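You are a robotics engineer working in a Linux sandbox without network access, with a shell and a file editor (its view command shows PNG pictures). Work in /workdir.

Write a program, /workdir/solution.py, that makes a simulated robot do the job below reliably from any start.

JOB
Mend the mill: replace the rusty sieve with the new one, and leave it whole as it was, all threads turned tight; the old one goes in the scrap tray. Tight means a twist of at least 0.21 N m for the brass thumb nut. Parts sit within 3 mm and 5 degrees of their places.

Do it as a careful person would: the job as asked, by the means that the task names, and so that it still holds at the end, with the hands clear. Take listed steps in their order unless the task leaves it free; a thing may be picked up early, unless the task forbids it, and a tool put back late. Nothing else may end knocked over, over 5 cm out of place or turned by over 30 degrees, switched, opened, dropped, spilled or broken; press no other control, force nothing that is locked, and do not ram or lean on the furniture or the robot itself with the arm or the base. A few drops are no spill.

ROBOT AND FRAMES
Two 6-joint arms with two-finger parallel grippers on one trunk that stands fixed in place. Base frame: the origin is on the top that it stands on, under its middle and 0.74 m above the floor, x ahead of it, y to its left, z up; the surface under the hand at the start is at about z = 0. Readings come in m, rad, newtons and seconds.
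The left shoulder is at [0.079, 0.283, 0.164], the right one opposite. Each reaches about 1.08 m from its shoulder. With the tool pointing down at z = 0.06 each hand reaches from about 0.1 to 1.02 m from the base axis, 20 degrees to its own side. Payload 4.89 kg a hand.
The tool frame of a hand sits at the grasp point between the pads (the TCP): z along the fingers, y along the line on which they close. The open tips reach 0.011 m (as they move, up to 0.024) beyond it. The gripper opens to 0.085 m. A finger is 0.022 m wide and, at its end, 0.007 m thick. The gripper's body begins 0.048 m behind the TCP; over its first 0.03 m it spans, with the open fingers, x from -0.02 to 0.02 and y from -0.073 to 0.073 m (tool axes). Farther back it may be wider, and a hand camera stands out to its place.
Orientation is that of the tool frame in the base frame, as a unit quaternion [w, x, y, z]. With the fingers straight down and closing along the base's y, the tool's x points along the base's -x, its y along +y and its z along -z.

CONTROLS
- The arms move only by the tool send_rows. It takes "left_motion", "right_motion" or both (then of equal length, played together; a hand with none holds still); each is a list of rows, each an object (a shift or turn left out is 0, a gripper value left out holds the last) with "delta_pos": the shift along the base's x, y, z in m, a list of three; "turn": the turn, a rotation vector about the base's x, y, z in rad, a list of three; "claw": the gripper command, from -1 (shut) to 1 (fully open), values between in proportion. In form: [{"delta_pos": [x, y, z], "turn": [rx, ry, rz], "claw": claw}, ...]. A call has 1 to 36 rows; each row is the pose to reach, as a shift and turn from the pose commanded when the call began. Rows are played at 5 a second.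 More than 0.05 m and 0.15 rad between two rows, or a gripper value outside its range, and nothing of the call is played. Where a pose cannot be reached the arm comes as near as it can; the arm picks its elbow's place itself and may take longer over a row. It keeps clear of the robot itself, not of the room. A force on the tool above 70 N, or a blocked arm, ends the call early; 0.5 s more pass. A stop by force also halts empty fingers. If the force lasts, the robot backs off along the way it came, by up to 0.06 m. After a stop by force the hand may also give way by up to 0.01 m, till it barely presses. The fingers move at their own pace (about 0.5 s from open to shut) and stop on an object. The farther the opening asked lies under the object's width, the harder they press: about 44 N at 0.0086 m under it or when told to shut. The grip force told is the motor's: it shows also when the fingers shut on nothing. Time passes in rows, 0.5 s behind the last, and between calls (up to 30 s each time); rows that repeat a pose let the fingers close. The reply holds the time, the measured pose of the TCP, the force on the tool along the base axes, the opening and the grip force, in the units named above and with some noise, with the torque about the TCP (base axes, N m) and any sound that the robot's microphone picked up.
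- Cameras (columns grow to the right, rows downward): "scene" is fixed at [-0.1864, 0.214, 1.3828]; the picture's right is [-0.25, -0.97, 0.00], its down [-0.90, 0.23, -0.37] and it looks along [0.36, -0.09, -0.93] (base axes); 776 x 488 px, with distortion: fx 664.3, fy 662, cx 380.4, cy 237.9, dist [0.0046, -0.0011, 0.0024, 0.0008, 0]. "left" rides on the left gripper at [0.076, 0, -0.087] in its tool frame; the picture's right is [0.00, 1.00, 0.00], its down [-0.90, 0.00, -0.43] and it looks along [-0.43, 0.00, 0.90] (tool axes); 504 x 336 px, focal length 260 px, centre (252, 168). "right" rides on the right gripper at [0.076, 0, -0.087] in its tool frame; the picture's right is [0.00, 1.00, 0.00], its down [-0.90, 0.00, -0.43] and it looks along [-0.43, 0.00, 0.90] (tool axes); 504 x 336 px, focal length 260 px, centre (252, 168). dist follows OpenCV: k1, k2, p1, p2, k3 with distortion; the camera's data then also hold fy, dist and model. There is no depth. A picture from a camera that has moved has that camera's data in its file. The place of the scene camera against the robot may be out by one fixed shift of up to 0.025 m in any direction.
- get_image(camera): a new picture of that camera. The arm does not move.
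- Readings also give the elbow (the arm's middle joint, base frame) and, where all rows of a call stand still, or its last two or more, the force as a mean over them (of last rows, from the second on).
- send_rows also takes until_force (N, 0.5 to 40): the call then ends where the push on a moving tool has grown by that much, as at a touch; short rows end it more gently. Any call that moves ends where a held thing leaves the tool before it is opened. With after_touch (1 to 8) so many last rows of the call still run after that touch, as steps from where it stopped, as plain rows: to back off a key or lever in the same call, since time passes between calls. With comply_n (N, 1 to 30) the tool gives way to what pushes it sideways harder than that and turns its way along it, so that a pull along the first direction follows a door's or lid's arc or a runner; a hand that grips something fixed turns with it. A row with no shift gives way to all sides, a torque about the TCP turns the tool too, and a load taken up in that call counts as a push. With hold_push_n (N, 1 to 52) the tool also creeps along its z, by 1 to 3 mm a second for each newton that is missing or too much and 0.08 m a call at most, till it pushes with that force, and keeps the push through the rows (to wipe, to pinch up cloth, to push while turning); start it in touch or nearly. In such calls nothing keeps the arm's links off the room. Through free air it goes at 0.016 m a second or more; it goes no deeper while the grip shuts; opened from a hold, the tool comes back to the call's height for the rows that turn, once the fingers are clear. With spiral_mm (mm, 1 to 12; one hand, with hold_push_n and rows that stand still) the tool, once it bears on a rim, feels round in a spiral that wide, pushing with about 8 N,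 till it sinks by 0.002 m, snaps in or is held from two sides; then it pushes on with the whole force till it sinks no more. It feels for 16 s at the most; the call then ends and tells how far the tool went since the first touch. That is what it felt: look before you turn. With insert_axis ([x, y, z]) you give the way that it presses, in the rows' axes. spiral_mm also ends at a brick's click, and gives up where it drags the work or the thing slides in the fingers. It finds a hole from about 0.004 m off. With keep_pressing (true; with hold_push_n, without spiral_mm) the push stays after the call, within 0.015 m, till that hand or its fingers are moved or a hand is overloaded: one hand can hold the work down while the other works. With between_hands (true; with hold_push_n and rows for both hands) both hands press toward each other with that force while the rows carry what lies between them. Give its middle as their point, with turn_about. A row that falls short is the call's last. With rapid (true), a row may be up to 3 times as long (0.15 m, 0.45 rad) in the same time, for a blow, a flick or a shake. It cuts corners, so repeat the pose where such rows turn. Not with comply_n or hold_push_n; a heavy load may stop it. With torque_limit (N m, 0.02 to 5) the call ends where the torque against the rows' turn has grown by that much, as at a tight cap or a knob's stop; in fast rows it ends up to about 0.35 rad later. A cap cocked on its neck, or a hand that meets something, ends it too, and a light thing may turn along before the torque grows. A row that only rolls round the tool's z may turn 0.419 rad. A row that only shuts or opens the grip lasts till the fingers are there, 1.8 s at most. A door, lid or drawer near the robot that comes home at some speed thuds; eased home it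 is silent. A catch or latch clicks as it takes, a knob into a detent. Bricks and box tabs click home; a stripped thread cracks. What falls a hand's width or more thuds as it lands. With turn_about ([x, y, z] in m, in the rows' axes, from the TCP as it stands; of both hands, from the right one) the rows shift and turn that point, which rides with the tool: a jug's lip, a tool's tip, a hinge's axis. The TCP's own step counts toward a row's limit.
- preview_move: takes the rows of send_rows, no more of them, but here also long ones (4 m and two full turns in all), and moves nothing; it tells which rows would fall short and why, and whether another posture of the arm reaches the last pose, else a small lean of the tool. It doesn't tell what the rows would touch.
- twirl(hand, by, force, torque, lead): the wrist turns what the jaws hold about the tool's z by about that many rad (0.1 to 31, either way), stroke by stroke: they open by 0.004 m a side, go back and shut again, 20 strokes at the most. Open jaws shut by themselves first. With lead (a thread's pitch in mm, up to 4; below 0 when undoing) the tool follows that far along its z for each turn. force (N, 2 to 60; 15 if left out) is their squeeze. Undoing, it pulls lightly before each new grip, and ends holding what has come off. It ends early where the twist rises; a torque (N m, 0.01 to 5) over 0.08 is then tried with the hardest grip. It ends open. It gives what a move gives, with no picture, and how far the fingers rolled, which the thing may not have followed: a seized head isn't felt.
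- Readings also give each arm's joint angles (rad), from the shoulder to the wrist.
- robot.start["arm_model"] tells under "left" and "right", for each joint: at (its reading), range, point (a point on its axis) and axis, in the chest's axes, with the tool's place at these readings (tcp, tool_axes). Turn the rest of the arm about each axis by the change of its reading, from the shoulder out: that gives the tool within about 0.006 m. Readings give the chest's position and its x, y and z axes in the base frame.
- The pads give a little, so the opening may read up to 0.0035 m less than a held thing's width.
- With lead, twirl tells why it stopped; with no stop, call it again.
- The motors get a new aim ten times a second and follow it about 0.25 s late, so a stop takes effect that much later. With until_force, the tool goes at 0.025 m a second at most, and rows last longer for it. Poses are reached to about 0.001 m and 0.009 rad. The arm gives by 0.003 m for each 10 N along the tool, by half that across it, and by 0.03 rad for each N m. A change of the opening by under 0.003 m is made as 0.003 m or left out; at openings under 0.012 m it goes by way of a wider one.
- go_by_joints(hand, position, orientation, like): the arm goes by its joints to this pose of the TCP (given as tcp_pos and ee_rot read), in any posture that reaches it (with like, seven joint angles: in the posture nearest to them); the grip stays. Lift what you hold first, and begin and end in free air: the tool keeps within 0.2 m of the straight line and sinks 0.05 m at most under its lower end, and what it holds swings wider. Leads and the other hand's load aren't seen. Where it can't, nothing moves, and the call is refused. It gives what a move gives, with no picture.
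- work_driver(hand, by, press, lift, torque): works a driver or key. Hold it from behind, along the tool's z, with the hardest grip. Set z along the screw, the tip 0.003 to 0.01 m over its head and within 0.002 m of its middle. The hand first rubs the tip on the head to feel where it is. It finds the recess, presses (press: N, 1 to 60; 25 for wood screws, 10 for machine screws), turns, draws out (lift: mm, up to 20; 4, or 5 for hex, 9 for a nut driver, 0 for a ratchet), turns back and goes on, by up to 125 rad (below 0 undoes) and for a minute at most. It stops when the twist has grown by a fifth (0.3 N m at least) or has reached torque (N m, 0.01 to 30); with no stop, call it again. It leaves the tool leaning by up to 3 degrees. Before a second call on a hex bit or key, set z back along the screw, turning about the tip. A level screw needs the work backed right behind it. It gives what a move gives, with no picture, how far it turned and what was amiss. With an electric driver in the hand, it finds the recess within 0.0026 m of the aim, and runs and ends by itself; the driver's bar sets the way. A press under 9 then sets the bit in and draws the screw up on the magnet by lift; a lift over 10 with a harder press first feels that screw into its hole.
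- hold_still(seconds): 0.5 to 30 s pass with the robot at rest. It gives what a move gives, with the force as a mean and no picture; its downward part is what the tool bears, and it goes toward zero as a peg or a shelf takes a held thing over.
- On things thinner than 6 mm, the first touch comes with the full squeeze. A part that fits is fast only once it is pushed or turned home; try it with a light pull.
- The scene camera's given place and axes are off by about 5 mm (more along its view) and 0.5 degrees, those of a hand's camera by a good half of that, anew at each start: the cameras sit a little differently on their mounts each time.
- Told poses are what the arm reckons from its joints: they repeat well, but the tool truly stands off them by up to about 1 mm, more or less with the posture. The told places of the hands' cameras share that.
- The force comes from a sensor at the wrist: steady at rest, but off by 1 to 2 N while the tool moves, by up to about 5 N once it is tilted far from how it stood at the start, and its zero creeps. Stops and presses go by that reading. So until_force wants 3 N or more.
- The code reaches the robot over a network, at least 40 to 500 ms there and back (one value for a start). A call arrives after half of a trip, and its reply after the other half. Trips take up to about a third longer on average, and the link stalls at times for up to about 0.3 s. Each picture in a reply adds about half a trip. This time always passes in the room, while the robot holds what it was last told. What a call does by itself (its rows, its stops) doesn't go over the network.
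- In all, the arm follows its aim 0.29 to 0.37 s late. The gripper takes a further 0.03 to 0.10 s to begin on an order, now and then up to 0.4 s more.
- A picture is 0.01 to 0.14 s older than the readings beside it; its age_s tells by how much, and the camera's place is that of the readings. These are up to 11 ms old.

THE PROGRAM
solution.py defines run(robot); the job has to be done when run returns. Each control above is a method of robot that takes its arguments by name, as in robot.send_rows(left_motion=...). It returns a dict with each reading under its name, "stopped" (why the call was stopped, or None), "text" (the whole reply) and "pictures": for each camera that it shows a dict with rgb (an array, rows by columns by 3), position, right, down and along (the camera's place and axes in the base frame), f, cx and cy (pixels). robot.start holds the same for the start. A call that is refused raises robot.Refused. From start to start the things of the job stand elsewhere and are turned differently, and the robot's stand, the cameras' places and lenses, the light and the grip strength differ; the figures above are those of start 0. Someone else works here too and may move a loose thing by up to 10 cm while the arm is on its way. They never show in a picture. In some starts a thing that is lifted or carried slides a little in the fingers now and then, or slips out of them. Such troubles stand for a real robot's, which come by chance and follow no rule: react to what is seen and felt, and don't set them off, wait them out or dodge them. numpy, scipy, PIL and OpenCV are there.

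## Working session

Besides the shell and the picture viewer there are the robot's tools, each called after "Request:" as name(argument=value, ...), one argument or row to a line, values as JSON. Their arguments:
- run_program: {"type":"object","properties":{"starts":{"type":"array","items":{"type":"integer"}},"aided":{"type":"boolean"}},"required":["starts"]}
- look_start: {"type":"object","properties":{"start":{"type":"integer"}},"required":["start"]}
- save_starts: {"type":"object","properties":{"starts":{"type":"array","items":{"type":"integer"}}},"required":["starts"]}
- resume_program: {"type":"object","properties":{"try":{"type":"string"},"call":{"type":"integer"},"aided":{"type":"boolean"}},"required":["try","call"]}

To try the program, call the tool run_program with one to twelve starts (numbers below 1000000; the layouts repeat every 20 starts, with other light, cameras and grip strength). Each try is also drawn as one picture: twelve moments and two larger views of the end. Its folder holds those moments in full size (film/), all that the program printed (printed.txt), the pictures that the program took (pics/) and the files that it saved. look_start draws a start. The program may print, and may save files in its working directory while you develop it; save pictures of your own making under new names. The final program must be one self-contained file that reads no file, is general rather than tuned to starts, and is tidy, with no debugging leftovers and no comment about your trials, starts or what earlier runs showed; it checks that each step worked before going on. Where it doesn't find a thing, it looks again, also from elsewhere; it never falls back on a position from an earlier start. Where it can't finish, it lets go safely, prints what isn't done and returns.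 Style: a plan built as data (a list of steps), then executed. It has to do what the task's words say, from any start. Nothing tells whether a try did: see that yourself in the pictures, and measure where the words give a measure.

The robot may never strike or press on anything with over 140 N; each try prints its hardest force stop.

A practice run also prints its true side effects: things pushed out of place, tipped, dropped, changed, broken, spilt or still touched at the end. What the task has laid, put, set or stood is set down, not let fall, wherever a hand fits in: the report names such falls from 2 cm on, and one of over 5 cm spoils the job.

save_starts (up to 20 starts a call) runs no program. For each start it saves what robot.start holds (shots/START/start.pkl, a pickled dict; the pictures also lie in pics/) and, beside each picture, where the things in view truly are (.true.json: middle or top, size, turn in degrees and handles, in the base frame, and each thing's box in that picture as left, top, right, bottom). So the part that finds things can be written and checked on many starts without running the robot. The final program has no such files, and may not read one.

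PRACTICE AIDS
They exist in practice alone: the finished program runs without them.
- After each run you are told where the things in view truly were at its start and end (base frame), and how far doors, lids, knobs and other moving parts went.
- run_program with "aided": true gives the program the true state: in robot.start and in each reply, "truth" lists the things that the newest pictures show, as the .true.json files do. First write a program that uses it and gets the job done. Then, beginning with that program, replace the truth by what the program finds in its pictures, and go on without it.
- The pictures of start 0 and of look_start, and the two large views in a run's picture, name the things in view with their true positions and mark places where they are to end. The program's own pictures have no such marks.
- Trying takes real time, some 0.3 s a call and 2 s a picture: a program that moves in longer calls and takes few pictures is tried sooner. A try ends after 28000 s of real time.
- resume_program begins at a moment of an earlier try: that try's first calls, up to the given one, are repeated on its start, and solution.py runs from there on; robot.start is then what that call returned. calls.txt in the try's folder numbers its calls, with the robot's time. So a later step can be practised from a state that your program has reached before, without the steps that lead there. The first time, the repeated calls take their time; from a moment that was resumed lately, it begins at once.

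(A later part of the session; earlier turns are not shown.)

Request:
run_program(
  starts=[62,63,64,65,66,67,68,69,70,71],
  aided=true,
)

```text
start 62: the program ran to its end; ended at 1455 s after 584 calls; force stops 0; side effects: none; picture: runs/024_start62/film.png
truly, at the start (base frame, m): vegetable mill bowl middle [0.317, 0.02, 0.085], turned -88.0 degrees; new sieve middle [0.242, 0.183, 0.024], turned -88.0 degrees; mill crank middle [0.294, -0.022, 0.114], turned -88.0 degrees; brass thumb nut middle [0.294, -0.005, 0.146], turned -88.0 degrees; rusty sieve middle [0.294, -0.005, 0.06], turned -88.0 degrees; scrap top [0.277, -0.231, 0.016], turned -88.0 degrees; leaflet middle [0.655, -0.02, 0.133], turned -90.0 degrees; cheese mill middle [0.885, -0.338, 0.245], turned 90.0 degrees; scrap tray middle [0.277, -0.231, 0.021], turned -88.0 degrees; cheese dish middle [0.885, -0.25, 0.14], turned 90.0 degrees; mill board middle [0.354, -0.003, 0.006], turned -88.0 degrees
truly, at the end (base frame, m): vegetable mill bowl middle [0.316, 0.02, 0.085], turned -88.0 degrees; new sieve middle [0.242, 0.183, 0.024], turned -88.0 degrees; mill crank middle [0.456, -0.246, 0.072], turned -98.0 degrees; brass thumb nut middle [0.288, 0.058, 0.027], turned -125.0 degrees; rusty sieve middle [0.458, -0.045, 0.024], turned 92.0 degrees; scrap top [0.277, -0.231, 0.016], turned -88.0 degrees; scrap tray middle [0.277, -0.231, 0.021], turned -88.0 degrees
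unscrew the thumb nut: the thumb nut slipped out of the fingers
lay the thumb nut aside: there is no room to move the thumb nut
lay the thumb nut aside: there is no room to move the thumb nut
lay the thumb nut aside: there is no room to move the thumb nut
lay the thumb nut aside: there is no room to move the thumb nut
lay the thumb nut aside: there is no room to move the thumb nut
Not done: lay the thumb nut aside

start 63: the program ran to its end; ended at 732 s after 305 calls; force stops 0; side effects: none; picture: runs/024_start63/film.png
truly, at the start (base frame, m): vegetable mill bowl middle [0.266, 0.085, 0.085], turned -91.0 degrees; new sieve middle [0.199, 0.252, 0.024], turned -91.0 degrees; mill crank middle [0.242, 0.045, 0.114], turned -91.0 degrees; brass thumb nut middle [0.242, 0.062, 0.146], turned -91.0 degrees; rusty sieve middle [0.242, 0.062, 0.06], turned -91.0 degrees; leaflet middle [0.599, 0.015, 0.133], turned -89.0 degrees; salad spinner middle [0.887, 0.01, 0.174], turned 90.0 degrees; cheese dish middle [0.835, -0.2, 0.14], turned 90.0 degrees; spinner basket middle [0.895, 0.01, 0.164], turned to -0.0 degrees (shut 0.0, open 360.0); cheese mill middle [0.835, -0.288, 0.245], turned 90.0 degrees; mill board middle [0.302, 0.061, 0.006], turned -91.0 degrees
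truly, at the end (base frame, m): vegetable mill bowl middle [0.267, 0.087, 0.085], turned -91.0 degrees; new sieve middle [0.2, 0.252, 0.024], turned -91.0 degrees; mill crank middle [0.348, -0.099, 0.072], turned -152.0 degrees; brass thumb nut middle [0.403, -0.193, 0.021], turned -108.0 degrees; rusty sieve middle [0.243, 0.063, 0.06], turned -91.0 degrees; scrap top [0.214, -0.163, 0.016], turned -91.0 degrees; scrap tray middle [0.214, -0.163, 0.021], turned -91.0 degrees; mill board middle [0.302, 0.061, 0.006], turned -91.0 degrees; leaflet middle [0.599, 0.015, 0.133], turned -89.0 degrees
truly, parts that move: spinner basket turns from 0 (shut) to 360 (open) degrees: -0 at the start, -0 to -0 on the way, -0 at the end
unscrew the thumb nut: the thumb nut slipped out of the fingers
The mill is mended.

start 64: the program ran to its end; ended at 840 s after 374 calls; force stops 0; side effects: none; picture: runs/024_start64/film.png
truly, at the start (base frame, m): vegetable mill bowl middle [0.266, 0.062, 0.085], turned -89.0 degrees; new sieve middle [0.194, 0.226, 0.024], turned -89.0 degrees; mill crank middle [0.243, 0.02, 0.114], turned -89.0 degrees; brass thumb nut middle [0.243, 0.037, 0.146], turned -89.0 degrees; rusty sieve middle [0.243, 0.037, 0.06], turned -89.0 degrees; leaflet middle [0.594, 0.041, 0.133], turned -91.0 degrees; cheese mill presser middle [0.825, -0.3, 0.352], slid to -0.0 (shut 0.0, open 0.038); cheese mill lid middle [0.846, -0.3, 0.383], turned to -0.0 degrees (shut 0.0, open 100.0); mill board middle [0.303, 0.038, 0.006], turned -89.0 degrees; cheese mill crank middle [0.842, -0.295, 0.28], turned to -0.0 degrees (shut 0.0, open 360.0)
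truly, at the end (base frame, m): vegetable mill bowl middle [0.266, 0.062, 0.085], turned -89.0 degrees; new sieve middle [0.194, 0.227, 0.024], turned -89.0 degrees; mill crank middle [0.347, -0.132, 0.072], turned -150.0 degrees; brass thumb nut middle [0.4, -0.236, 0.021], turned -165.0 degrees; rusty sieve middle [0.242, 0.038, 0.06], turned -89.0 degrees; scrap top [0.222, -0.188, 0.016], turned -89.0 degrees; scrap tray middle [0.222, -0.188, 0.021], turned -89.0 degrees; mill board middle [0.303, 0.038, 0.006], turned -89.0 degrees; leaflet middle [0.594, 0.041, 0.133], turned -91.0 degrees; cheese dish middle [0.835, -0.2, 0.14], turned 90.0 degrees
truly, parts that move: cheese mill presser slides from 0 (shut) to 38 (open) mm: -0 at the start, -0 to -0 on the way, -0 at the end; cheese mill lid turns from 0 (shut) to 100 (open) degrees: -0 at the start, -0 to -0 on the way, -0 at the end; cheese mill crank turns from 0 (shut) to 360 (open) degrees: -0 at the start, -0 to -0 on the way, -0 at the end; nutcracker lever turns from 0 (shut) to 77 (open) degrees: 0 at the start, 0 to 0 on the way, 0 at the end
unscrew the thumb nut: the thumb nut slipped out of the fingers
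The mill is mended.

start 65: the program ran to its end; ended at 1111 s after 547 calls; force stops 1, the hardest at 70 N; side effects: none; picture: runs/024_start65/film.png
truly, at the start (base frame, m): vegetable mill bowl middle [0.267, 0.079, 0.085], turned -91.0 degrees; new sieve middle [0.202, 0.247, 0.024], turned -91.0 degrees; mill crank middle [0.242, 0.039, 0.114], turned -91.0 degrees; brass thumb nut middle [0.242, 0.056, 0.146], turned -91.0 degrees; rusty sieve middle [0.242, 0.056, 0.06], turned -91.0 degrees; leaflet middle [0.599, 0.098, 0.133], turned -89.0 degrees; cheese dish middle [0.835, -0.2, 0.14], turned 90.0 degrees; spinner lid middle [0.897, 0.01, 0.243], turned to -0.0 degrees (shut 0.0, open 95.0); spinner crank middle [0.895, 0.058, 0.282], turned to -0.0 degrees (shut 0.0, open 360.0); cheese mill middle [0.835, -0.288, 0.245], turned 90.0 degrees; salad spinner middle [0.887, 0.01, 0.174], turned 90.0 degrees; spinner basket middle [0.895, 0.01, 0.164], turned to -0.0 degrees (shut 0.0, open 360.0); mill board middle [0.302, 0.055, 0.006], turned -91.0 degrees
truly, at the end (base frame, m): vegetable mill bowl middle [0.268, 0.08, 0.085], turned -91.0 degrees; new sieve middle [0.202, 0.247, 0.024], turned -91.0 degrees; mill crank middle [0.403, -0.092, 0.072], turned -31.0 degrees; brass thumb nut middle [0.315, 0.326, 0.021], turned 75.0 degrees; scrap top [0.212, -0.168, 0.016], turned -91.0 degrees; mill board middle [0.302, 0.055, 0.006], turned -91.0 degrees; leaflet middle [0.599, 0.098, 0.133], turned -89.0 degrees; nutcracker lever middle [0.807, -0.465, 0.286], turned to 0.0 degrees (shut 0.0, open 77.0); cheese mill crank middle [0.842, -0.295, 0.28], turned to -0.0 degrees (shut 0.0, open 360.0); cheese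 mill middle [0.835, -0.288, 0.245], turned 90.0 degrees
truly, parts that move: spinner lid turns from 0 (shut) to 95 (open) degrees: -0 at the start, -0 to -0 on the way, -0 at the end; spinner crank turns from 0 (shut) to 360 (open) degrees: -0 at the start, -0 to -0 on the way, -0 at the end; spinner basket turns from 0 (shut) to 360 (open) degrees: -0 at the start, -0 to -0 on the way, -0 at the end; nutcracker lever turns from 0 (shut) to 77 (open) degrees: 0 at the start, 0 to 0 on the way, 0 at the end; cheese mill crank turns from 0 (shut) to 360 (open) degrees: -0 at the start, -0 to -0 on the way, -0 at the end
unscrew the thumb nut: the thumb nut slipped out of the fingers
The mill is mended.

start 66: the program ran to its end; ended at 820 s after 375 calls; force stops 0; side effects: none; picture: runs/024_start66/film.png
truly, at the start (base frame, m): vegetable mill bowl middle [0.261, 0.035, 0.085], turned -92.0 degrees; new sieve middle [0.198, 0.203, 0.024], turned -92.0 degrees; mill crank middle [0.236, -0.005, 0.114], turned -92.0 degrees; brass thumb nut middle [0.236, 0.012, 0.146], turned -92.0 degrees; rusty sieve middle [0.236, 0.012, 0.06], turned -92.0 degrees; scrap top [0.203, -0.212, 0.016], turned -92.0 degrees; cheese mill middle [0.835, -0.288, 0.245], turned 90.0 degrees; cheese dish middle [0.835, -0.2, 0.14], turned 90.0 degrees; leaflet middle [0.614, 0.077, 0.133], turned -90.0 degrees
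truly, at the end (base frame, m): vegetable mill bowl middle [0.26, 0.036, 0.085], turned -92.0 degrees; new sieve middle [0.198, 0.203, 0.024], turned -92.0 degrees; mill crank middle [0.369, -0.258, 0.072], turned -122.0 degrees; brass thumb nut middle [0.358, -0.104, 0.021], turned 180.0 degrees; rusty sieve middle [0.235, 0.013, 0.06], turned -93.0 degrees; scrap top [0.203, -0.212, 0.016], turned -92.0 degrees; mill board middle [0.296, 0.01, 0.006], turned -92.0 degrees; scrap tray middle [0.203, -0.212, 0.021], turned -92.0 degrees; leaflet middle [0.614, 0.077, 0.133], turned -90.0 degrees
unscrew the thumb nut: the thumb nut slipped out of the fingers
The mill is mended.

start 67: the program ran to its end; ended at 512 s after 239 calls; force stops 0; side effects: none; picture: runs/024_start67/film.png
truly, at the start (base frame, m): vegetable mill bowl middle [0.309, 0.02, 0.085], turned -88.0 degrees; new sieve middle [0.234, 0.184, 0.024], turned -88.0 degrees; mill crank middle [0.286, -0.021, 0.114], turned -88.0 degrees; brass thumb nut middle [0.286, -0.004, 0.146], turned -88.0 degrees; rusty sieve middle [0.286, -0.004, 0.06], turned -88.0 degrees; scrap top [0.269, -0.23, 0.016], turned -88.0 degrees; leaflet middle [0.653, 0.01, 0.133], turned -91.0 degrees; scrap tray middle [0.269, -0.23, 0.021], turned -88.0 degrees; cheese mill middle [0.885, -0.338, 0.245], turned 90.0 degrees; cheese dish middle [0.885, -0.25, 0.14], turned 90.0 degrees; mill board middle [0.346, -0.002, 0.006], turned -88.0 degrees
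truly, at the end (base frame, m): vegetable mill bowl middle [0.309, 0.02, 0.085], turned -88.0 degrees; new sieve middle [0.234, 0.184, 0.024], turned -88.0 degrees; mill crank middle [0.437, -0.254, 0.072], turned -140.0 degrees; brass thumb nut middle [0.451, -0.175, 0.021], turned -107.0 degrees; rusty sieve middle [0.286, -0.004, 0.06], turned -88.0 degrees; scrap top [0.269, -0.23, 0.016], turned -88.0 degrees; mill board middle [0.346, -0.002, 0.006], turned -88.0 degrees; scrap tray middle [0.269, -0.23, 0.021], turned -88.0 degrees; leaflet middle [0.653, 0.01, 0.133], turned -91.0 degrees
unscrew the thumb nut: the thumb nut slipped out of the fingers
The mill is mended.

start 68: the program ran to its end; ended at 1055 s after 525 calls; force stops 0; side effects: none; picture: runs/024_start68/film.png
truly, at the start (base frame, m): vegetable mill bowl middle [0.316, 0.028, 0.085], turned -87.0 degrees; new sieve middle [0.24, 0.191, 0.024], turned -87.0 degrees; mill crank middle [0.294, -0.014, 0.114], turned -87.0 degrees; brass thumb nut middle [0.294, 0.003, 0.146], turned -87.0 degrees; rusty sieve middle [0.294, 0.003, 0.06], turned -87.0 degrees; leaflet middle [0.667, -0.098, 0.133], turned -90.0 degrees; cheese mill middle [0.885, -0.338, 0.245], turned 90.0 degrees; scrap tray middle [0.279, -0.222, 0.021], turned -87.0 degrees
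truly, at the end (base frame, m): vegetable mill bowl middle [0.315, 0.028, 0.085], turned -87.0 degrees; new sieve middle [0.24, 0.191, 0.024], turned -87.0 degrees; mill crank middle [0.458, -0.163, 0.072], turned -173.0 degrees; brass thumb nut middle [0.447, -0.273, 0.021], turned 79.0 degrees; rusty sieve middle [0.292, 0.003, 0.06], turned -87.0 degrees; scrap top [0.279, -0.222, 0.016], turned -87.0 degrees; scrap tray middle [0.279, -0.222, 0.021], turned -87.0 degrees; leaflet middle [0.667, -0.098, 0.133], turned -90.0 degrees; mill board middle [0.354, 0.006, 0.006], turned -87.0 degrees
unscrew the thumb nut: the thumb nut slipped out of the fingers
lay the thumb nut aside: the thumb nut is stuck
The mill is mended.

start 69: the program ran to its end; ended at 902 s after 388 calls; force stops 0; side effects: none; picture: runs/024_start69/film.png
truly, at the start (base frame, m): vegetable mill bowl middle [0.311, 0.046, 0.085], turned -91.0 degrees; new sieve middle [0.245, 0.213, 0.024], turned -91.0 degrees; mill crank middle [0.286, 0.006, 0.114], turned -91.0 degrees; brass thumb nut middle [0.287, 0.023, 0.146], turned -91.0 degrees; rusty sieve middle [0.287, 0.023, 0.06], turned -91.0 degrees; scrap top [0.258, -0.202, 0.016], turned -91.0 degrees; leaflet middle [0.659, -0.123, 0.133], turned -88.0 degrees; cheese mill middle [0.885, -0.338, 0.245], turned 90.0 degrees; cheese dish middle [0.885, -0.25, 0.14], turned 90.0 degrees; nutcracker lever middle [0.857, -0.515, 0.286], turned to 0.0 degrees (shut 0.0, open 77.0); salad spinner middle [0.937, -0.04, 0.174], turned 90.0 degrees; spinner basket middle [0.945, -0.04, 0.164], turned to -0.0 degrees (shut 0.0, open 360.0)
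truly, at the end (base frame, m): vegetable mill bowl middle [0.311, 0.046, 0.085], turned -90.0 degrees; new sieve middle [0.245, 0.213, 0.024], turned -91.0 degrees; mill crank middle [0.41, -0.152, 0.072], turned -90.0 degrees; brass thumb nut middle [0.447, -0.247, 0.021], turned 13.0 degrees; rusty sieve middle [0.288, 0.022, 0.06], turned -90.0 degrees; scrap top [0.258, -0.202, 0.016], turned -91.0 degrees; scrap tray middle [0.258, -0.202, 0.021], turned -91.0 degrees; leaflet middle [0.659, -0.123, 0.133], turned -88.0 degrees; mill board middle [0.347, 0.022, 0.006], turned -91.0 degrees; cheese dish middle [0.885, -0.25, 0.14], turned 90.0 degrees
truly, parts that move: nutcracker lever turns from 0 (shut) to 77 (open) degrees: 0 at the start, 0 to 0 on the way, 0 at the end; spinner basket turns from 0 (shut) to 360 (open) degrees: -0 at the start, -0 to -0 on the way, -0 at the end
unscrew the thumb nut: the thumb nut slipped out of the fingers
The mill is mended.

start 70: the program ran to its end; ended at 1120 s after 485 calls; force stops 0; side effects: none; picture: runs/024_start70/film.png
truly, at the start (base frame, m): vegetable mill bowl middle [0.315, 0.013, 0.085], turned -88.0 degrees; new sieve middle [0.239, 0.177, 0.024], turned -88.0 degrees; mill crank middle [0.293, -0.028, 0.114], turned -88.0 degrees; brass thumb nut middle [0.292, -0.011, 0.146], turned -88.0 degrees; rusty sieve middle [0.292, -0.011, 0.06], turned -88.0 degrees; scrap top [0.276, -0.237, 0.016], turned -88.0 degrees; cheese mill middle [0.885, -0.338, 0.245], turned 90.0 degrees; nutcracker lever middle [0.857, -0.515, 0.286], turned to 0.0 degrees (shut 0.0, open 77.0); leaflet middle [0.666, -0.066, 0.133], turned -90.0 degrees; cheese dish middle [0.885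, -0.25, 0.14], turned 90.0 degrees
truly, at the end (base frame, m): vegetable mill bowl middle [0.314, 0.012, 0.085], turned -87.0 degrees; new sieve middle [0.239, 0.177, 0.024], turned -88.0 degrees; mill crank middle [0.435, -0.263, 0.072], turned -143.0 degrees; brass thumb nut middle [0.42, -0.138, 0.021], turned -18.0 degrees; rusty sieve middle [0.291, -0.012, 0.06], turned -88.0 degrees; scrap top [0.277, -0.237, 0.016], turned -88.0 degrees; mill board middle [0.352, -0.009, 0.006], turned -88.0 degrees; scrap tray middle [0.277, -0.237, 0.021], turned -88.0 degrees; leaflet middle [0.666, -0.066, 0.133], turned -90.0 degrees
truly, parts that move: nutcracker lever turns from 0 (shut) to 77 (open) degrees: 0 at the start, 0 to 0 on the way, 0 at the end
unscrew the thumb nut: the thumb nut slipped out of the fingers
The mill is mended.

start 71: the program ran to its end; ended at 635 s after 301 calls; force stops 0; side effects: none; picture: runs/024_start71/film.png
truly, at the start (base frame, m): vegetable mill bowl middle [0.311, 0.049, 0.085], turned -89.0 degrees; new sieve middle [0.241, 0.214, 0.024], turned -89.0 degrees; mill crank middle [0.287, 0.007, 0.114], turned -89.0 degrees; brass thumb nut middle [0.287, 0.024, 0.146], turned -89.0 degrees; rusty sieve middle [0.287, 0.024, 0.06], turned -89.0 degrees; scrap top [0.264, -0.201, 0.016], turned -89.0 degrees; leaflet middle [0.646, -0.024, 0.133], turned -92.0 degrees; cheese mill middle [0.885, -0.338, 0.245], turned 90.0 degrees; cheese dish middle [0.885, -0.25, 0.14], turned 90.0 degrees; scrap tray middle [0.264, -0.201, 0.021], turned -89.0 degrees; mill board middle [0.347, 0.025, 0.006], turned -89.0 degrees
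truly, at the end (base frame, m): vegetable mill bowl middle [0.311, 0.048, 0.085], turned -89.0 degrees; new sieve middle [0.241, 0.214, 0.024], turned -89.0 degrees; mill crank middle [0.444, -0.227, 0.072], turned -119.0 degrees; brass thumb nut middle [0.374, 0.264, 0.021], turned 66.0 degrees; rusty sieve middle [0.454, -0.017, 0.024], turned -95.0 degrees; scrap top [0.264, -0.201, 0.016], turned -89.0 degrees; mill board middle [0.347, 0.025, 0.006], turned -89.0 degrees; leaflet middle [0.646, -0.024, 0.133], turned -92.0 degrees; scrap tray middle [0.264, -0.201, 0.021], turned -89.0 degrees
unscrew the thumb nut: the thumb nut slipped out of the fingers
The mill is mended.
```

```bash
cd /workdir; for s in 62 63 64 65 66 67 68 69 70 71; do echo "== $s $(grep -a 'DROP carry' runs/024_start$s/log.txt | sed 's/ cpu.*//')"; grep -a "FISH\|!!!!!\|^\* choose\|the force on the tool went\|70 N" runs/024_start$s/log.txt | awk '/FISH/{f=1} f' | grep -av "choose.* crank \|choose.*sieve" | sed 's/ cpu=.*//; s/  */ /g; s/ merit=[0-9.]*//; s/trueyaw=[-0-9.]*//; s/ yaw=[-0-9.]*//; s/thumb nut//; s/thick 0.032//' | uniq | cut -c1-125; done
```

```text
== 62 * DROP carry_out True
* FISH crank  p=[332.9 12.8 57.9] tilt=19.2 ERR=[ 0.7 0.7 -0. ]  truetilt=17
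* FISH rusty sieve  p=[332.4 25. 68.2] tilt=92.8 ERR=[ 2.1 -0.6 1.8]  truetilt=90
* !!!!! lay the  aside: there is no room to move the thumb nut
== 63 * DROP carry_out False
* FISH crank  p=[260.8 40.7 71.5] tilt=175.7 ERR=[-0. 1.3 -1. ]  truetilt=179
* choose right margin 0.005  cost 1.00 take -85/58 leave 89/50 exits 1  p=[ 402.2 -201.8 24.5] tilt=70.0
* choose right margin 0.002  cost 0.50 take -91/26 leave -91/60 exits 1  p=[ 402.3 -193.8 12. ] tilt=0.0
== 64 * DROP carry_out False
* FISH crank  p=[267.6 11.4 72.2] tilt=178.4 ERR=[-0.3 1.6 0.7]  truetilt=179
* choose right margin 0.005  cost 1.00 take -78/60 leave 91/50 exits 1  p=[ 401.3 -231.9 24.4] tilt=70.0
== 65 * DROP carry_out True
* FISH crank  p=[278.1 65.4 58.5] tilt=21.2 ERR=[1.2 0.1 0.4]  truetilt=20
* FISH rusty sieve  p=[258. 91.2 68.3] tilt=176.9 ERR=[-0.3 -0.5 0.8]  truetilt=180
* choose left margin 0.005  cost 0.50 take 12/12 leave 29/15 exits 1  p=[327.4 294.8 29. ] tilt=180.0
#289 [612] l [331.1 296. 38.2]/13 w=31.9 F=[1.6, -0.4, 1.4] Mz=0.02 stopped in row 1 (left hand): the force on the tool passe
#291 [614] l [330.9 296. 37.9]/13 w=31.9 F=[1.9, -0.7, -0.2] Mz=0.01 {'until_force': 5} stopped in row 1 (left hand): the for
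#292 [615] l [331. 296. 38.]/13 w=31.9 F=[0.6, -0.7, -0.2] Mz=0.01 {'until_force': 10} stopped in row 2 (left hand): the forc
#293 [618] l [330.5 296. 95.7]/13 w=31.9 F=[1.2, -0.3, -0.2] Mz=0.0 {'until_force': 5} stops so far: 1, the hardest at 70 N
#295 [621] l [322.8 291.9 95.4]/15 w=31.9 F=[1.0, -0.8, -0.2] Mz=0.02 stops so far: 1, the hardest at 70 N
#296 [622] l [322.4 292.8 72. ]/15 w=31.9 F=[0.3, -0.4, 0.5] Mz=0.01 stops so far: 1, the hardest at 70 N
#297 [624] l [322.5 292.7 46.9]/15 w=31.9 F=[1.1, -0.8, -0.1] Mz=0.04 {'until_force': 4} stops so far: 1, the hardest at 70 N
#298 [626] l [322.8 292.8 37.9]/15 w=31.9 F=[-0.1, -0.3, -0.6] Mz=-0.01 {'until_force': 3.5} stopped in row 7 (left hand): th
#299 [628] l [322.9 292.8 38.1]/15 w=50.0 F=[0.8, -1.1, 0.6] Mz=0.03 stops so far: 1, the hardest at 70 N
#300 [629] l [313.4 287.9 76.5]/15 w=50.0 F=[0.6, -0.8, 0.5] Mz=0.0 stops so far: 1, the hardest at 70 N
#302 [632] l [313. 287.6 214.7]/15 w=50.0 F=[1.0, -0.7, 0.3] Mz=0.02 stops so far: 1, the hardest at 70 N
#303 [634] l [358.2 295.8 275.6]/25 w=84.8 F=[1.0, -0.8, -0.4] Mz=-0.05 stops so far: 1, the hardest at 70 N
#306 [639] l [336.8 256.1 273.9]/0 w=84.8 F=[0.5, -0.7, 1.2] Mz=-0.01 stops so far: 1, the hardest at 70 N
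#309 [644] l [289.6 306.2 273.5]/0 w=84.8 F=[1.0, -0.6, -0.6] Mz=-0.01 stops so far: 1, the hardest at 70 N
#312 [649] l [356.1 321.9 273.9]/0 w=84.8 F=[0.4, -1.0, 0.1] Mz=0.01 stops so far: 1, the hardest at 70 N
#315 [658] l [357.9 295.4 215. ]/25 w=84.8 F=[1.3, -0.6, 0.3] Mz=-0.02 stops so far: 1, the hardest at 70 N
#316 [663] l [358.3 295.9 120.8]/25 w=84.8 F=[1.0, -1.4, 0.0] Mz=-0.07 {'until_force': 6} stops so far: 1, the hardest at 70 
#319 [666] l [358.3 295.6 215. ]/25 w=84.8 F=[0.7, -1.1, 0.3] Mz=-0.07 stops so far: 1, the hardest at 70 N
#320 [670] l [323. 305.7 214.5]/0 w=84.8 F=[1.2, -1.1, 0.4] Mz=-0.01 stops so far: 1, the hardest at 70 N
#321 [677] l [322.7 305.6 70.4]/0 w=84.8 F=[1.1, -1.2, 0.2] Mz=0.02 {'until_force': 6} stops so far: 1, the hardest at 70 N
#324 [680] l [322.9 305.6 215.2]/0 w=84.8 F=[0.8, -0.3, -0.1] Mz=0.0 stops so far: 1, the hardest at 70 N
#325 [684] l [338.8 292.5 215.1]/0 w=84.8 F=[0.1, -0.6, 0.4] Mz=-0.01 stops so far: 1, the hardest at 70 N
#326 [691] l [338.6 292.4 70.4]/0 w=84.8 F=[0.9, 0.2, 0.7] Mz=0.0 {'until_force': 6} stops so far: 1, the hardest at 70 N
#329 [694] l [338.4 292.2 214.7]/0 w=84.8 F=[1.0, -0.6, -0.1] Mz=-0.02 stops so far: 1, the hardest at 70 N
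#330 [698] l [319.4 285. 215.1]/0 w=84.8 F=[1.4, 0.2, 0.9] Mz=0.0 stops so far: 1, the hardest at 70 N
#331 [704] l [319.4 285.2 70.5]/0 w=84.8 F=[0.8, -0.7, 0.7] Mz=0.0 {'until_force': 6} stops so far: 1, the hardest at 70 N
#341 [729] l [319. 285.1 214.7]/0 w=84.8 F=[0.8, -0.7, -0.6] Mz=-0.02 stops so far: 1, the hardest at 70 N
#342 [733] l [419.9 419.9 360.3]/0 w=84.8 F=[0.4, -0.8, 0.5] Mz=-0.01 stops so far: 1, the hardest at 70 N
* choose left margin 0.005  cost 0.50 take 38/12 leave 29/15 exits 1  p=[327.4 294.8 29. ] tilt=180.0
#394 [751] l [316.9 285.5 215.4]/13 w=50.0 F=[1.8, -0.8, 0.6] Mz=0.05 stops so far: 1, the hardest at 70 N
#396 [753] l [317. 285.5 215.4]/13 w=50.0 F=[1.3, -0.9, 0.9] Mz=0.04 stops so far: 1, the hardest at 70 N
#397 [760] l [317.3 285.2 76.2]/13 w=50.0 F=[0.9, -0.4, 0.3] Mz=0.03 {'until_force': 6} stops so far: 1, the hardest at 70 N
#399 [761] l [316.6 286.1 76.2]/13 w=50.0 F=[1.0, -0.5, 0.7] Mz=0.02 stops so far: 1, the hardest at 70 N
#400 [764] l [323.3 291.7 36.8]/13 w=50.0 F=[0.7, -0.8, 0.5] Mz=0.04 {'until_force': 5} stops so far: 1, the hardest at 70 N
#401 [765] l [323.5 291.9 37.8]/13 w=31.5 F=[1.4, -2.0, 4.1] Mz=0.04 stops so far: 1, the hardest at 70 N
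#403 [769] l [323.1 292.3 94.8]/13 w=31.5 F=[0.9, -0.6, -0.3] Mz=0.0 {'until_force': 5} stops so far: 1, the hardest at 70 N
#405 [771] l [323. 292.3 93.5]/15 w=31.5 F=[1.4, -0.2, 0.0] Mz=0.01 stops so far: 1, the hardest at 70 N
#406 [772] l [322.8 293.6 70.8]/15 w=31.5 F=[1.3, -0.8, 0.6] Mz=0.05 stops so far: 1, the hardest at 70 N
#407 [774] l [323. 293.5 46.3]/15 w=31.5 F=[0.7, -1.2, 0.6] Mz=0.04 {'until_force': 4} stops so far: 1, the hardest at 70 N
#408 [776] l [322.4 293.2 37.8]/15 w=31.5 F=[0.3, -0.7, 0.6] Mz=0.02 {'until_force': 3.5} stopped in row 6 (left hand): the f
#409 [778] l [322.7 293.1 38. ]/15 w=50.4 F=[1.1, -0.7, 0.1] Mz=0.04 stops so far: 1, the hardest at 70 N
#410 [779] l [313.4 288.5 76.5]/15 w=50.8 F=[0.8, -0.2, -0.1] Mz=-0.02 stops so far: 1, the hardest at 70 N
#412 [782] l [313.5 288.2 215.3]/15 w=50.8 F=[0.7, -1.0, 0.6] Mz=0.02 stops so far: 1, the hardest at 70 N
#413 [784] l [357.8 295.8 276.3]/25 w=85.3 F=[0.6, -0.5, -0.2] Mz=-0.03 stops so far: 1, the hardest at 70 N
#416 [790] l [336.7 256.3 274.3]/0 w=85.3 F=[1.2, -0.7, 0.1] Mz=-0.01 stops so far: 1, the hardest at 70 N
#419 [794] l [289.7 305.8 273.9]/0 w=85.3 F=[1.5, -1.5, 0.2] Mz=-0.01 stops so far: 1, the hardest at 70 N
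#422 [799] l [356.1 322.1 273.8]/0 w=85.3 F=[1.3, -0.4, 0.5] Mz=-0.01 stops so far: 1, the hardest at 70 N
#425 [809] l [359.7 296.7 215.6]/25 w=85.3 F=[0.5, -0.9, -0.1] Mz=-0.03 stops so far: 1, the hardest at 70 N
#426 [814] l [359.4 296.5 121.2]/25 w=85.3 F=[1.7, -0.7, 0.1] Mz=-0.03 {'until_force': 6} stops so far: 1, the hardest at 70 
#429 [817] l [359.2 296.7 215.4]/25 w=85.3 F=[0.9, -0.4, 0.0] Mz=-0.03 stops so far: 1, the hardest at 70 N
#430 [821] l [324.1 306.6 215. ]/0 w=85.3 F=[0.9, -1.0, -0.1] Mz=-0.02 stops so far: 1, the hardest at 70 N
#431 [828] l [324.2 306.6 70.4]/0 w=85.3 F=[0.9, -0.6, 0.8] Mz=0.0 {'until_force': 6} stops so far: 1, the hardest at 70 N
#434 [831] l [324. 306.4 214.9]/0 w=85.3 F=[1.2, -0.7, 0.0] Mz=-0.03 stops so far: 1, the hardest at 70 N
#435 [835] l [340.3 293.4 215. ]/0 w=85.3 F=[0.4, -0.8, 0.6] Mz=-0.01 stops so far: 1, the hardest at 70 N
#436 [842] l [340.1 293.2 70.5]/0 w=85.3 F=[1.0, -1.0, 1.3] Mz=0.01 {'until_force': 6} stops so far: 1, the hardest at 70 N
#439 [844] l [339.9 293.2 215.7]/0 w=85.3 F=[0.5, -1.4, 0.8] Mz=0.0 stops so far: 1, the hardest at 70 N
#440 [848] l [320.8 286.1 215.3]/0 w=85.3 F=[1.0, -0.8, 0.5] Mz=-0.01 stops so far: 1, the hardest at 70 N
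#441 [855] l [320.5 286.2 70.6]/0 w=85.3 F=[0.8, -0.7, 0.7] Mz=0.02 {'until_force': 6} stops so far: 1, the hardest at 70 N
#443 [876] l [320.4 286.2 215. ]/0 w=85.3 F=[0.8, -0.8, 0.4] Mz=-0.02 stops so far: 1, the hardest at 70 N
#444 [880] l [420.7 419.5 360.4]/0 w=85.3 F=[0.8, -1.3, 0.2] Mz=-0.01 stops so far: 1, the hardest at 70 N
#446 [884] r [273. 58.2 276.1]/25 w=85.3 F=[-2.1, -0.9, -1.8] Mz=-0.1 stops so far: 1, the hardest at 70 N
#449 [889] r [254.4 98.6 273.6]/1 w=85.3 F=[-0.2, -0.3, -0.9] Mz=-0.03 stops so far: 1, the hardest at 70 N
#452 [894] r [204.2 47.1 273.6]/0 w=85.3 F=[-0.7, 0.2, -0.7] Mz=-0.03 stops so far: 1, the hardest at 70 N
#455 [898] r [273.6 29.4 273.6]/0 w=85.3 F=[-1.0, 0.5, -0.9] Mz=-0.03 stops so far: 1, the hardest at 70 N
#457 [908] r [ 420.2 -419.8 359.6]/1 w=85.3 F=[-1.0, 0.7, -1.7] Mz=-0.03 stops so far: 1, the hardest at 70 N
#459 [911] l [319.7 236.9 215.1]/25 w=85.3 F=[0.9, -0.7, -0.5] Mz=-0.05 stops so far: 1, the hardest at 70 N
#460 [916] l [320.5 236.3 122.6]/25 w=85.3 F=[1.2, -0.8, -0.2] Mz=-0.03 {'until_force': 6} stops so far: 1, the hardest at 70
#463 [918] l [320. 236.1 215.5]/25 w=85.3 F=[1.2, -0.4, -0.8] Mz=-0.02 stops so far: 1, the hardest at 70 N
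#464 [922] l [285.2 246.7 215.4]/0 w=85.3 F=[1.5, -1.0, 0.1] Mz=-0.01 stops so far: 1, the hardest at 70 N
#465 [929] l [285.2 246.5 72.3]/0 w=85.3 F=[1.6, -0.5, 0.6] Mz=0.01 {'until_force': 6} stops so far: 1, the hardest at 70 N
#468 [932] l [284.6 246.6 215.6]/0 w=85.3 F=[1.1, -0.5, 0.1] Mz=-0.01 stops so far: 1, the hardest at 70 N
#469 [936] l [275.5 240.2 215.2]/0 w=85.3 F=[1.2, -1.0, 0.1] Mz=-0.01 stops so far: 1, the hardest at 70 N
#470 [941] l [275.7 240. 126.6]/0 w=85.3 F=[1.0, -0.8, 1.0] Mz=0.01 {'until_force': 6} stops so far: 1, the hardest at 70 N
#473 [943] l [275.5 240. 215.4]/0 w=85.3 F=[0.8, -0.4, 0.0] Mz=-0.03 stops so far: 1, the hardest at 70 N
#474 [947] l [299.6 243.8 215.2]/0 w=85.3 F=[0.7, -0.8, 0.2] Mz=-0.01 stops so far: 1, the hardest at 70 N
#475 [952] l [299.5 244.3 126.3]/0 w=85.3 F=[0.5, -1.0, 1.0] Mz=0.02 {'until_force': 6} stops so far: 1, the hardest at 70 N
#481 [976] l [299.1 244.3 215.6]/0 w=85.3 F=[1.1, -1.2, 0.0] Mz=-0.02 stops so far: 1, the hardest at 70 N
#482 [981] l [420.4 419.6 360.5]/0 w=85.3 F=[0.6, -0.2, -0.3] Mz=0.0 stops so far: 1, the hardest at 70 N
* choose left margin 0.0005  cost 1.00 take 76/63 leave -121/50 exits 1  p=[311.6 321.6 24.5] tilt=70.0
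#497 [990] l [299.2 283.4 215.4]/63 w=42.0 F=[2.0, -1.6, 2.6] Mz=-0.24 stops so far: 1, the hardest at 70 N
#499 [992] l [299.3 283.4 215.4]/63 w=42.0 F=[1.9, -1.8, 2.5] Mz=-0.25 stops so far: 1, the hardest at 70 N
#500 [999] l [298.9 283.2 51.8]/63 w=42.0 F=[1.8, -2.3, 3.1] Mz=-0.22 {'until_force': 6} stops so far: 1, the hardest at 70 N
#502 [1001] l [298.3 284.5 51.6]/63 w=42.0 F=[2.3, -1.5, 2.5] Mz=-0.26 stops so far: 1, the hardest at 70 N
#503 [1004] l [288.6 249.9 34.4]/63 w=42.0 F=[1.8, -1.7, 2.5] Mz=-0.23 {'until_force': 5} stops so far: 1, the hardest at 70 
#504 [1005] l [289. 249. 33.3]/63 w=42.0 F=[2.2, -2.0, 2.5] Mz=-0.27 stops so far: 1, the hardest at 70 N
#505 [1006] l [289. 249.1 33.3]/63 w=31.5 F=[1.8, -1.6, 2.8] Mz=-0.23 stops so far: 1, the hardest at 70 N
#507 [1010] l [289.3 249. 89.6]/63 w=31.5 F=[2.0, -2.4, 1.8] Mz=-0.29 {'until_force': 5} stops so far: 1, the hardest at 70 N
#509 [1018] l [313.9 322. 92.8]/42 w=31.5 F=[1.3, -1.8, 1.0] Mz=-0.13 stops so far: 1, the hardest at 70 N
#510 [1020] l [315.2 328.4 92.7]/50 w=31.5 F=[1.6, -1.8, 0.3] Mz=-0.2 stops so far: 1, the hardest at 70 N
#511 [1022] l [315.3 328.4 70.6]/50 w=31.5 F=[1.5, -2.0, 1.3] Mz=-0.19 stops so far: 1, the hardest at 70 N
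#512 [1024] l [315. 328.4 45.2]/50 w=31.5 F=[2.0, -1.7, 0.9] Mz=-0.24 {'until_force': 4} stops so far: 1, the hardest at 70 N
#513 [1026] l [315. 328.2 35.8]/50 w=31.5 F=[1.4, -1.4, 1.6] Mz=-0.15 {'until_force': 3.5} stopped in row 7 (left hand): the 
#514 [1027] l [315. 328.2 35.7]/50 w=42.4 F=[1.2, -1.6, 0.8] Mz=-0.17 stops so far: 1, the hardest at 70 N
#515 [1029] l [331.3 354.6 61.7]/50 w=42.4 F=[1.3, -1.5, 1.0] Mz=-0.18 stops so far: 1, the hardest at 70 N
#517 [1032] l [331.3 354.8 215.1]/50 w=42.4 F=[1.2, -1.6, 1.6] Mz=-0.17 stops so far: 1, the hardest at 70 N
#518 [1038] l [338.7 315. 275.8]/25 w=85.3 F=[0.8, -0.2, -0.6] Mz=-0.02 stops so far: 1, the hardest at 70 N
#521 [1042] l [317.4 276.1 274.5]/0 w=85.3 F=[0.8, -0.8, 0.0] Mz=-0.02 stops so far: 1, the hardest at 70 N
#524 [1047] l [270.3 325.4 274.2]/0 w=85.3 F=[1.3, -0.2, 0.0] Mz=-0.01 stops so far: 1, the hardest at 70 N
#527 [1052] l [336.6 341.7 274.3]/0 w=85.3 F=[1.2, -0.1, 0.3] Mz=-0.01 stops so far: 1, the hardest at 70 N
#530 [1062] l [346.6 326.3 215.1]/25 w=85.3 F=[1.4, -1.0, 0.0] Mz=-0.04 stops so far: 1, the hardest at 70 N
#531 [1069] l [346.1 326. 59.7]/25 w=85.3 F=[1.2, -0.3, 0.4] Mz=0.0 {'until_force': 6} stops so far: 1, the hardest at 70 N
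#534 [1072] l [346. 326.2 215.3]/25 w=85.3 F=[0.6, -0.6, -0.4] Mz=-0.04 stops so far: 1, the hardest at 70 N
#535 [1077] l [310.9 336.1 215.3]/0 w=85.3 F=[1.1, -0.1, 0.2] Mz=-0.01 stops so far: 1, the hardest at 70 N
#536 [1084] l [310.2 335.7 69.4]/0 w=85.3 F=[0.8, 0.1, 0.4] Mz=0.01 {'until_force': 6} stops so far: 1, the hardest at 70 N
#539 [1086] l [310.3 335.8 215.5]/0 w=85.3 F=[1.4, 0.0, 0.1] Mz=-0.01 stops so far: 1, the hardest at 70 N
#540 [1090] l [326. 322.9 215.1]/0 w=85.3 F=[0.9, -0.4, 0.5] Mz=-0.01 stops so far: 1, the hardest at 70 N
#541 [1097] l [325.8 322.4 69. ]/0 w=85.3 F=[1.0, -0.4, 0.7] Mz=0.01 {'until_force': 6} stops so far: 1, the hardest at 70 N
#544 [1100] l [326. 322.7 215.1]/0 w=85.3 F=[0.6, -0.4, 0.1] Mz=-0.01 stops so far: 1, the hardest at 70 N
#545 [1104] l [306.6 315.9 215. ]/0 w=85.3 F=[0.9, -0.9, 0.3] Mz=0.01 stops so far: 1, the hardest at 70 N
#546 [1111] l [306.4 315.8 69.4]/0 w=85.3 F=[1.0, -0.1, 1.2] Mz=0.02 {'until_force': 6} stops so far: 1, the hardest at 70 N
== 66 * DROP carry_out False
* FISH crank  p=[244.8 -31.7 77.3] tilt=129.3 ERR=[-0. 0.9 2. ]  truetilt=128
* FISH rusty sieve  p=[241.4 -10.7 50. ] tilt=2.6 ERR=[ 0.4 0.9 -0.5]  truetilt=0
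* choose right margin 0.005  cost 0.80 take 91/18 leave 88/15 exits 1  p=[ 358.2 -102.9 12. ] tilt=0.0
== 67 * DROP carry_out False
* FISH crank  p=[315.6 -9.9 71.1] tilt=90.8 ERR=[ 0.6 -1.4 -0. ]  truetilt=91
* FISH rusty sieve  p=[282.1 -27.6 52.7] tilt=23.0 ERR=[ 0.3 -2. -0.5]  truetilt=29
* choose right margin 0.005  cost 0.30 take 91/8 leave 2/15 exits 1  p=[ 387.3 -145.2 12. ] tilt=0.0
== 68 * DROP carry_out False
* FISH crank  p=[321.1 -23.3 72.4] tilt=177.8 ERR=[-0.8 0. 0.9]  truetilt=179
* choose right margin 0.005  cost 0.50 take 25/18 leave 33/15 exits 1  p=[ 453.3 -257.3 29. ] tilt=180.0
* !!!!! lay the  aside: the thumb nut is stuck
* choose right margin 0.005  cost 0.50 take 20/18 leave 33/15 exits 1  p=[ 453.3 -257.3 29. ] tilt=180.0
* choose right margin 0.005  cost 1.00 take -73/59 leave 63/50 exits 1  p=[ 449.6 -264.4 24.4] tilt=70.0
== 69 * DROP carry_out False
* FISH crank  p=[286.4 -11.6 73.9] tilt=173.3 ERR=[-0.5 -0.2 1.4]  truetilt=179
* choose right margin 0.005  cost 0.30 take -95/14 leave -91/61 exits 1  p=[ 449.3 -242. 17.9] tilt=44.0
== 70 * DROP carry_out False
* FISH crank  p=[315.7 -35.9 80.4] tilt=140.1 ERR=[ 0.7 -1.1 0.9]  truetilt=134
* FISH rusty sieve  p=[276.4 -37.9 72.9] tilt=122.8 ERR=[ 0.6 -1.6 0.3]  truetilt=119
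* choose right margin 0.002  cost 0.50 take -110/15 leave 62/45 exits 3  p=[ 411.6 -166.1 27.7] tilt=90.0
* choose right margin 0.005  cost 0.40 take -116/3 leave 32/46 exits 1  p=[ 422.7 -136.8 17.9] tilt=44.0
== 71 * DROP carry_out True
* FISH crank  p=[312.9 -12.2 55.2] tilt=3.8 ERR=[ 2.5 -0.6 0.7]  truetilt=1
* FISH rusty sieve  p=[286.4 7.4 58. ] tilt=44.4 ERR=[ 2.2 -0.6 0.1]  truetilt=48
* choose left margin 0.005  cost 0.00 take -30/0 leave -29/0 exits 1  p=[372.7 264.4 12. ] tilt=0.0
```

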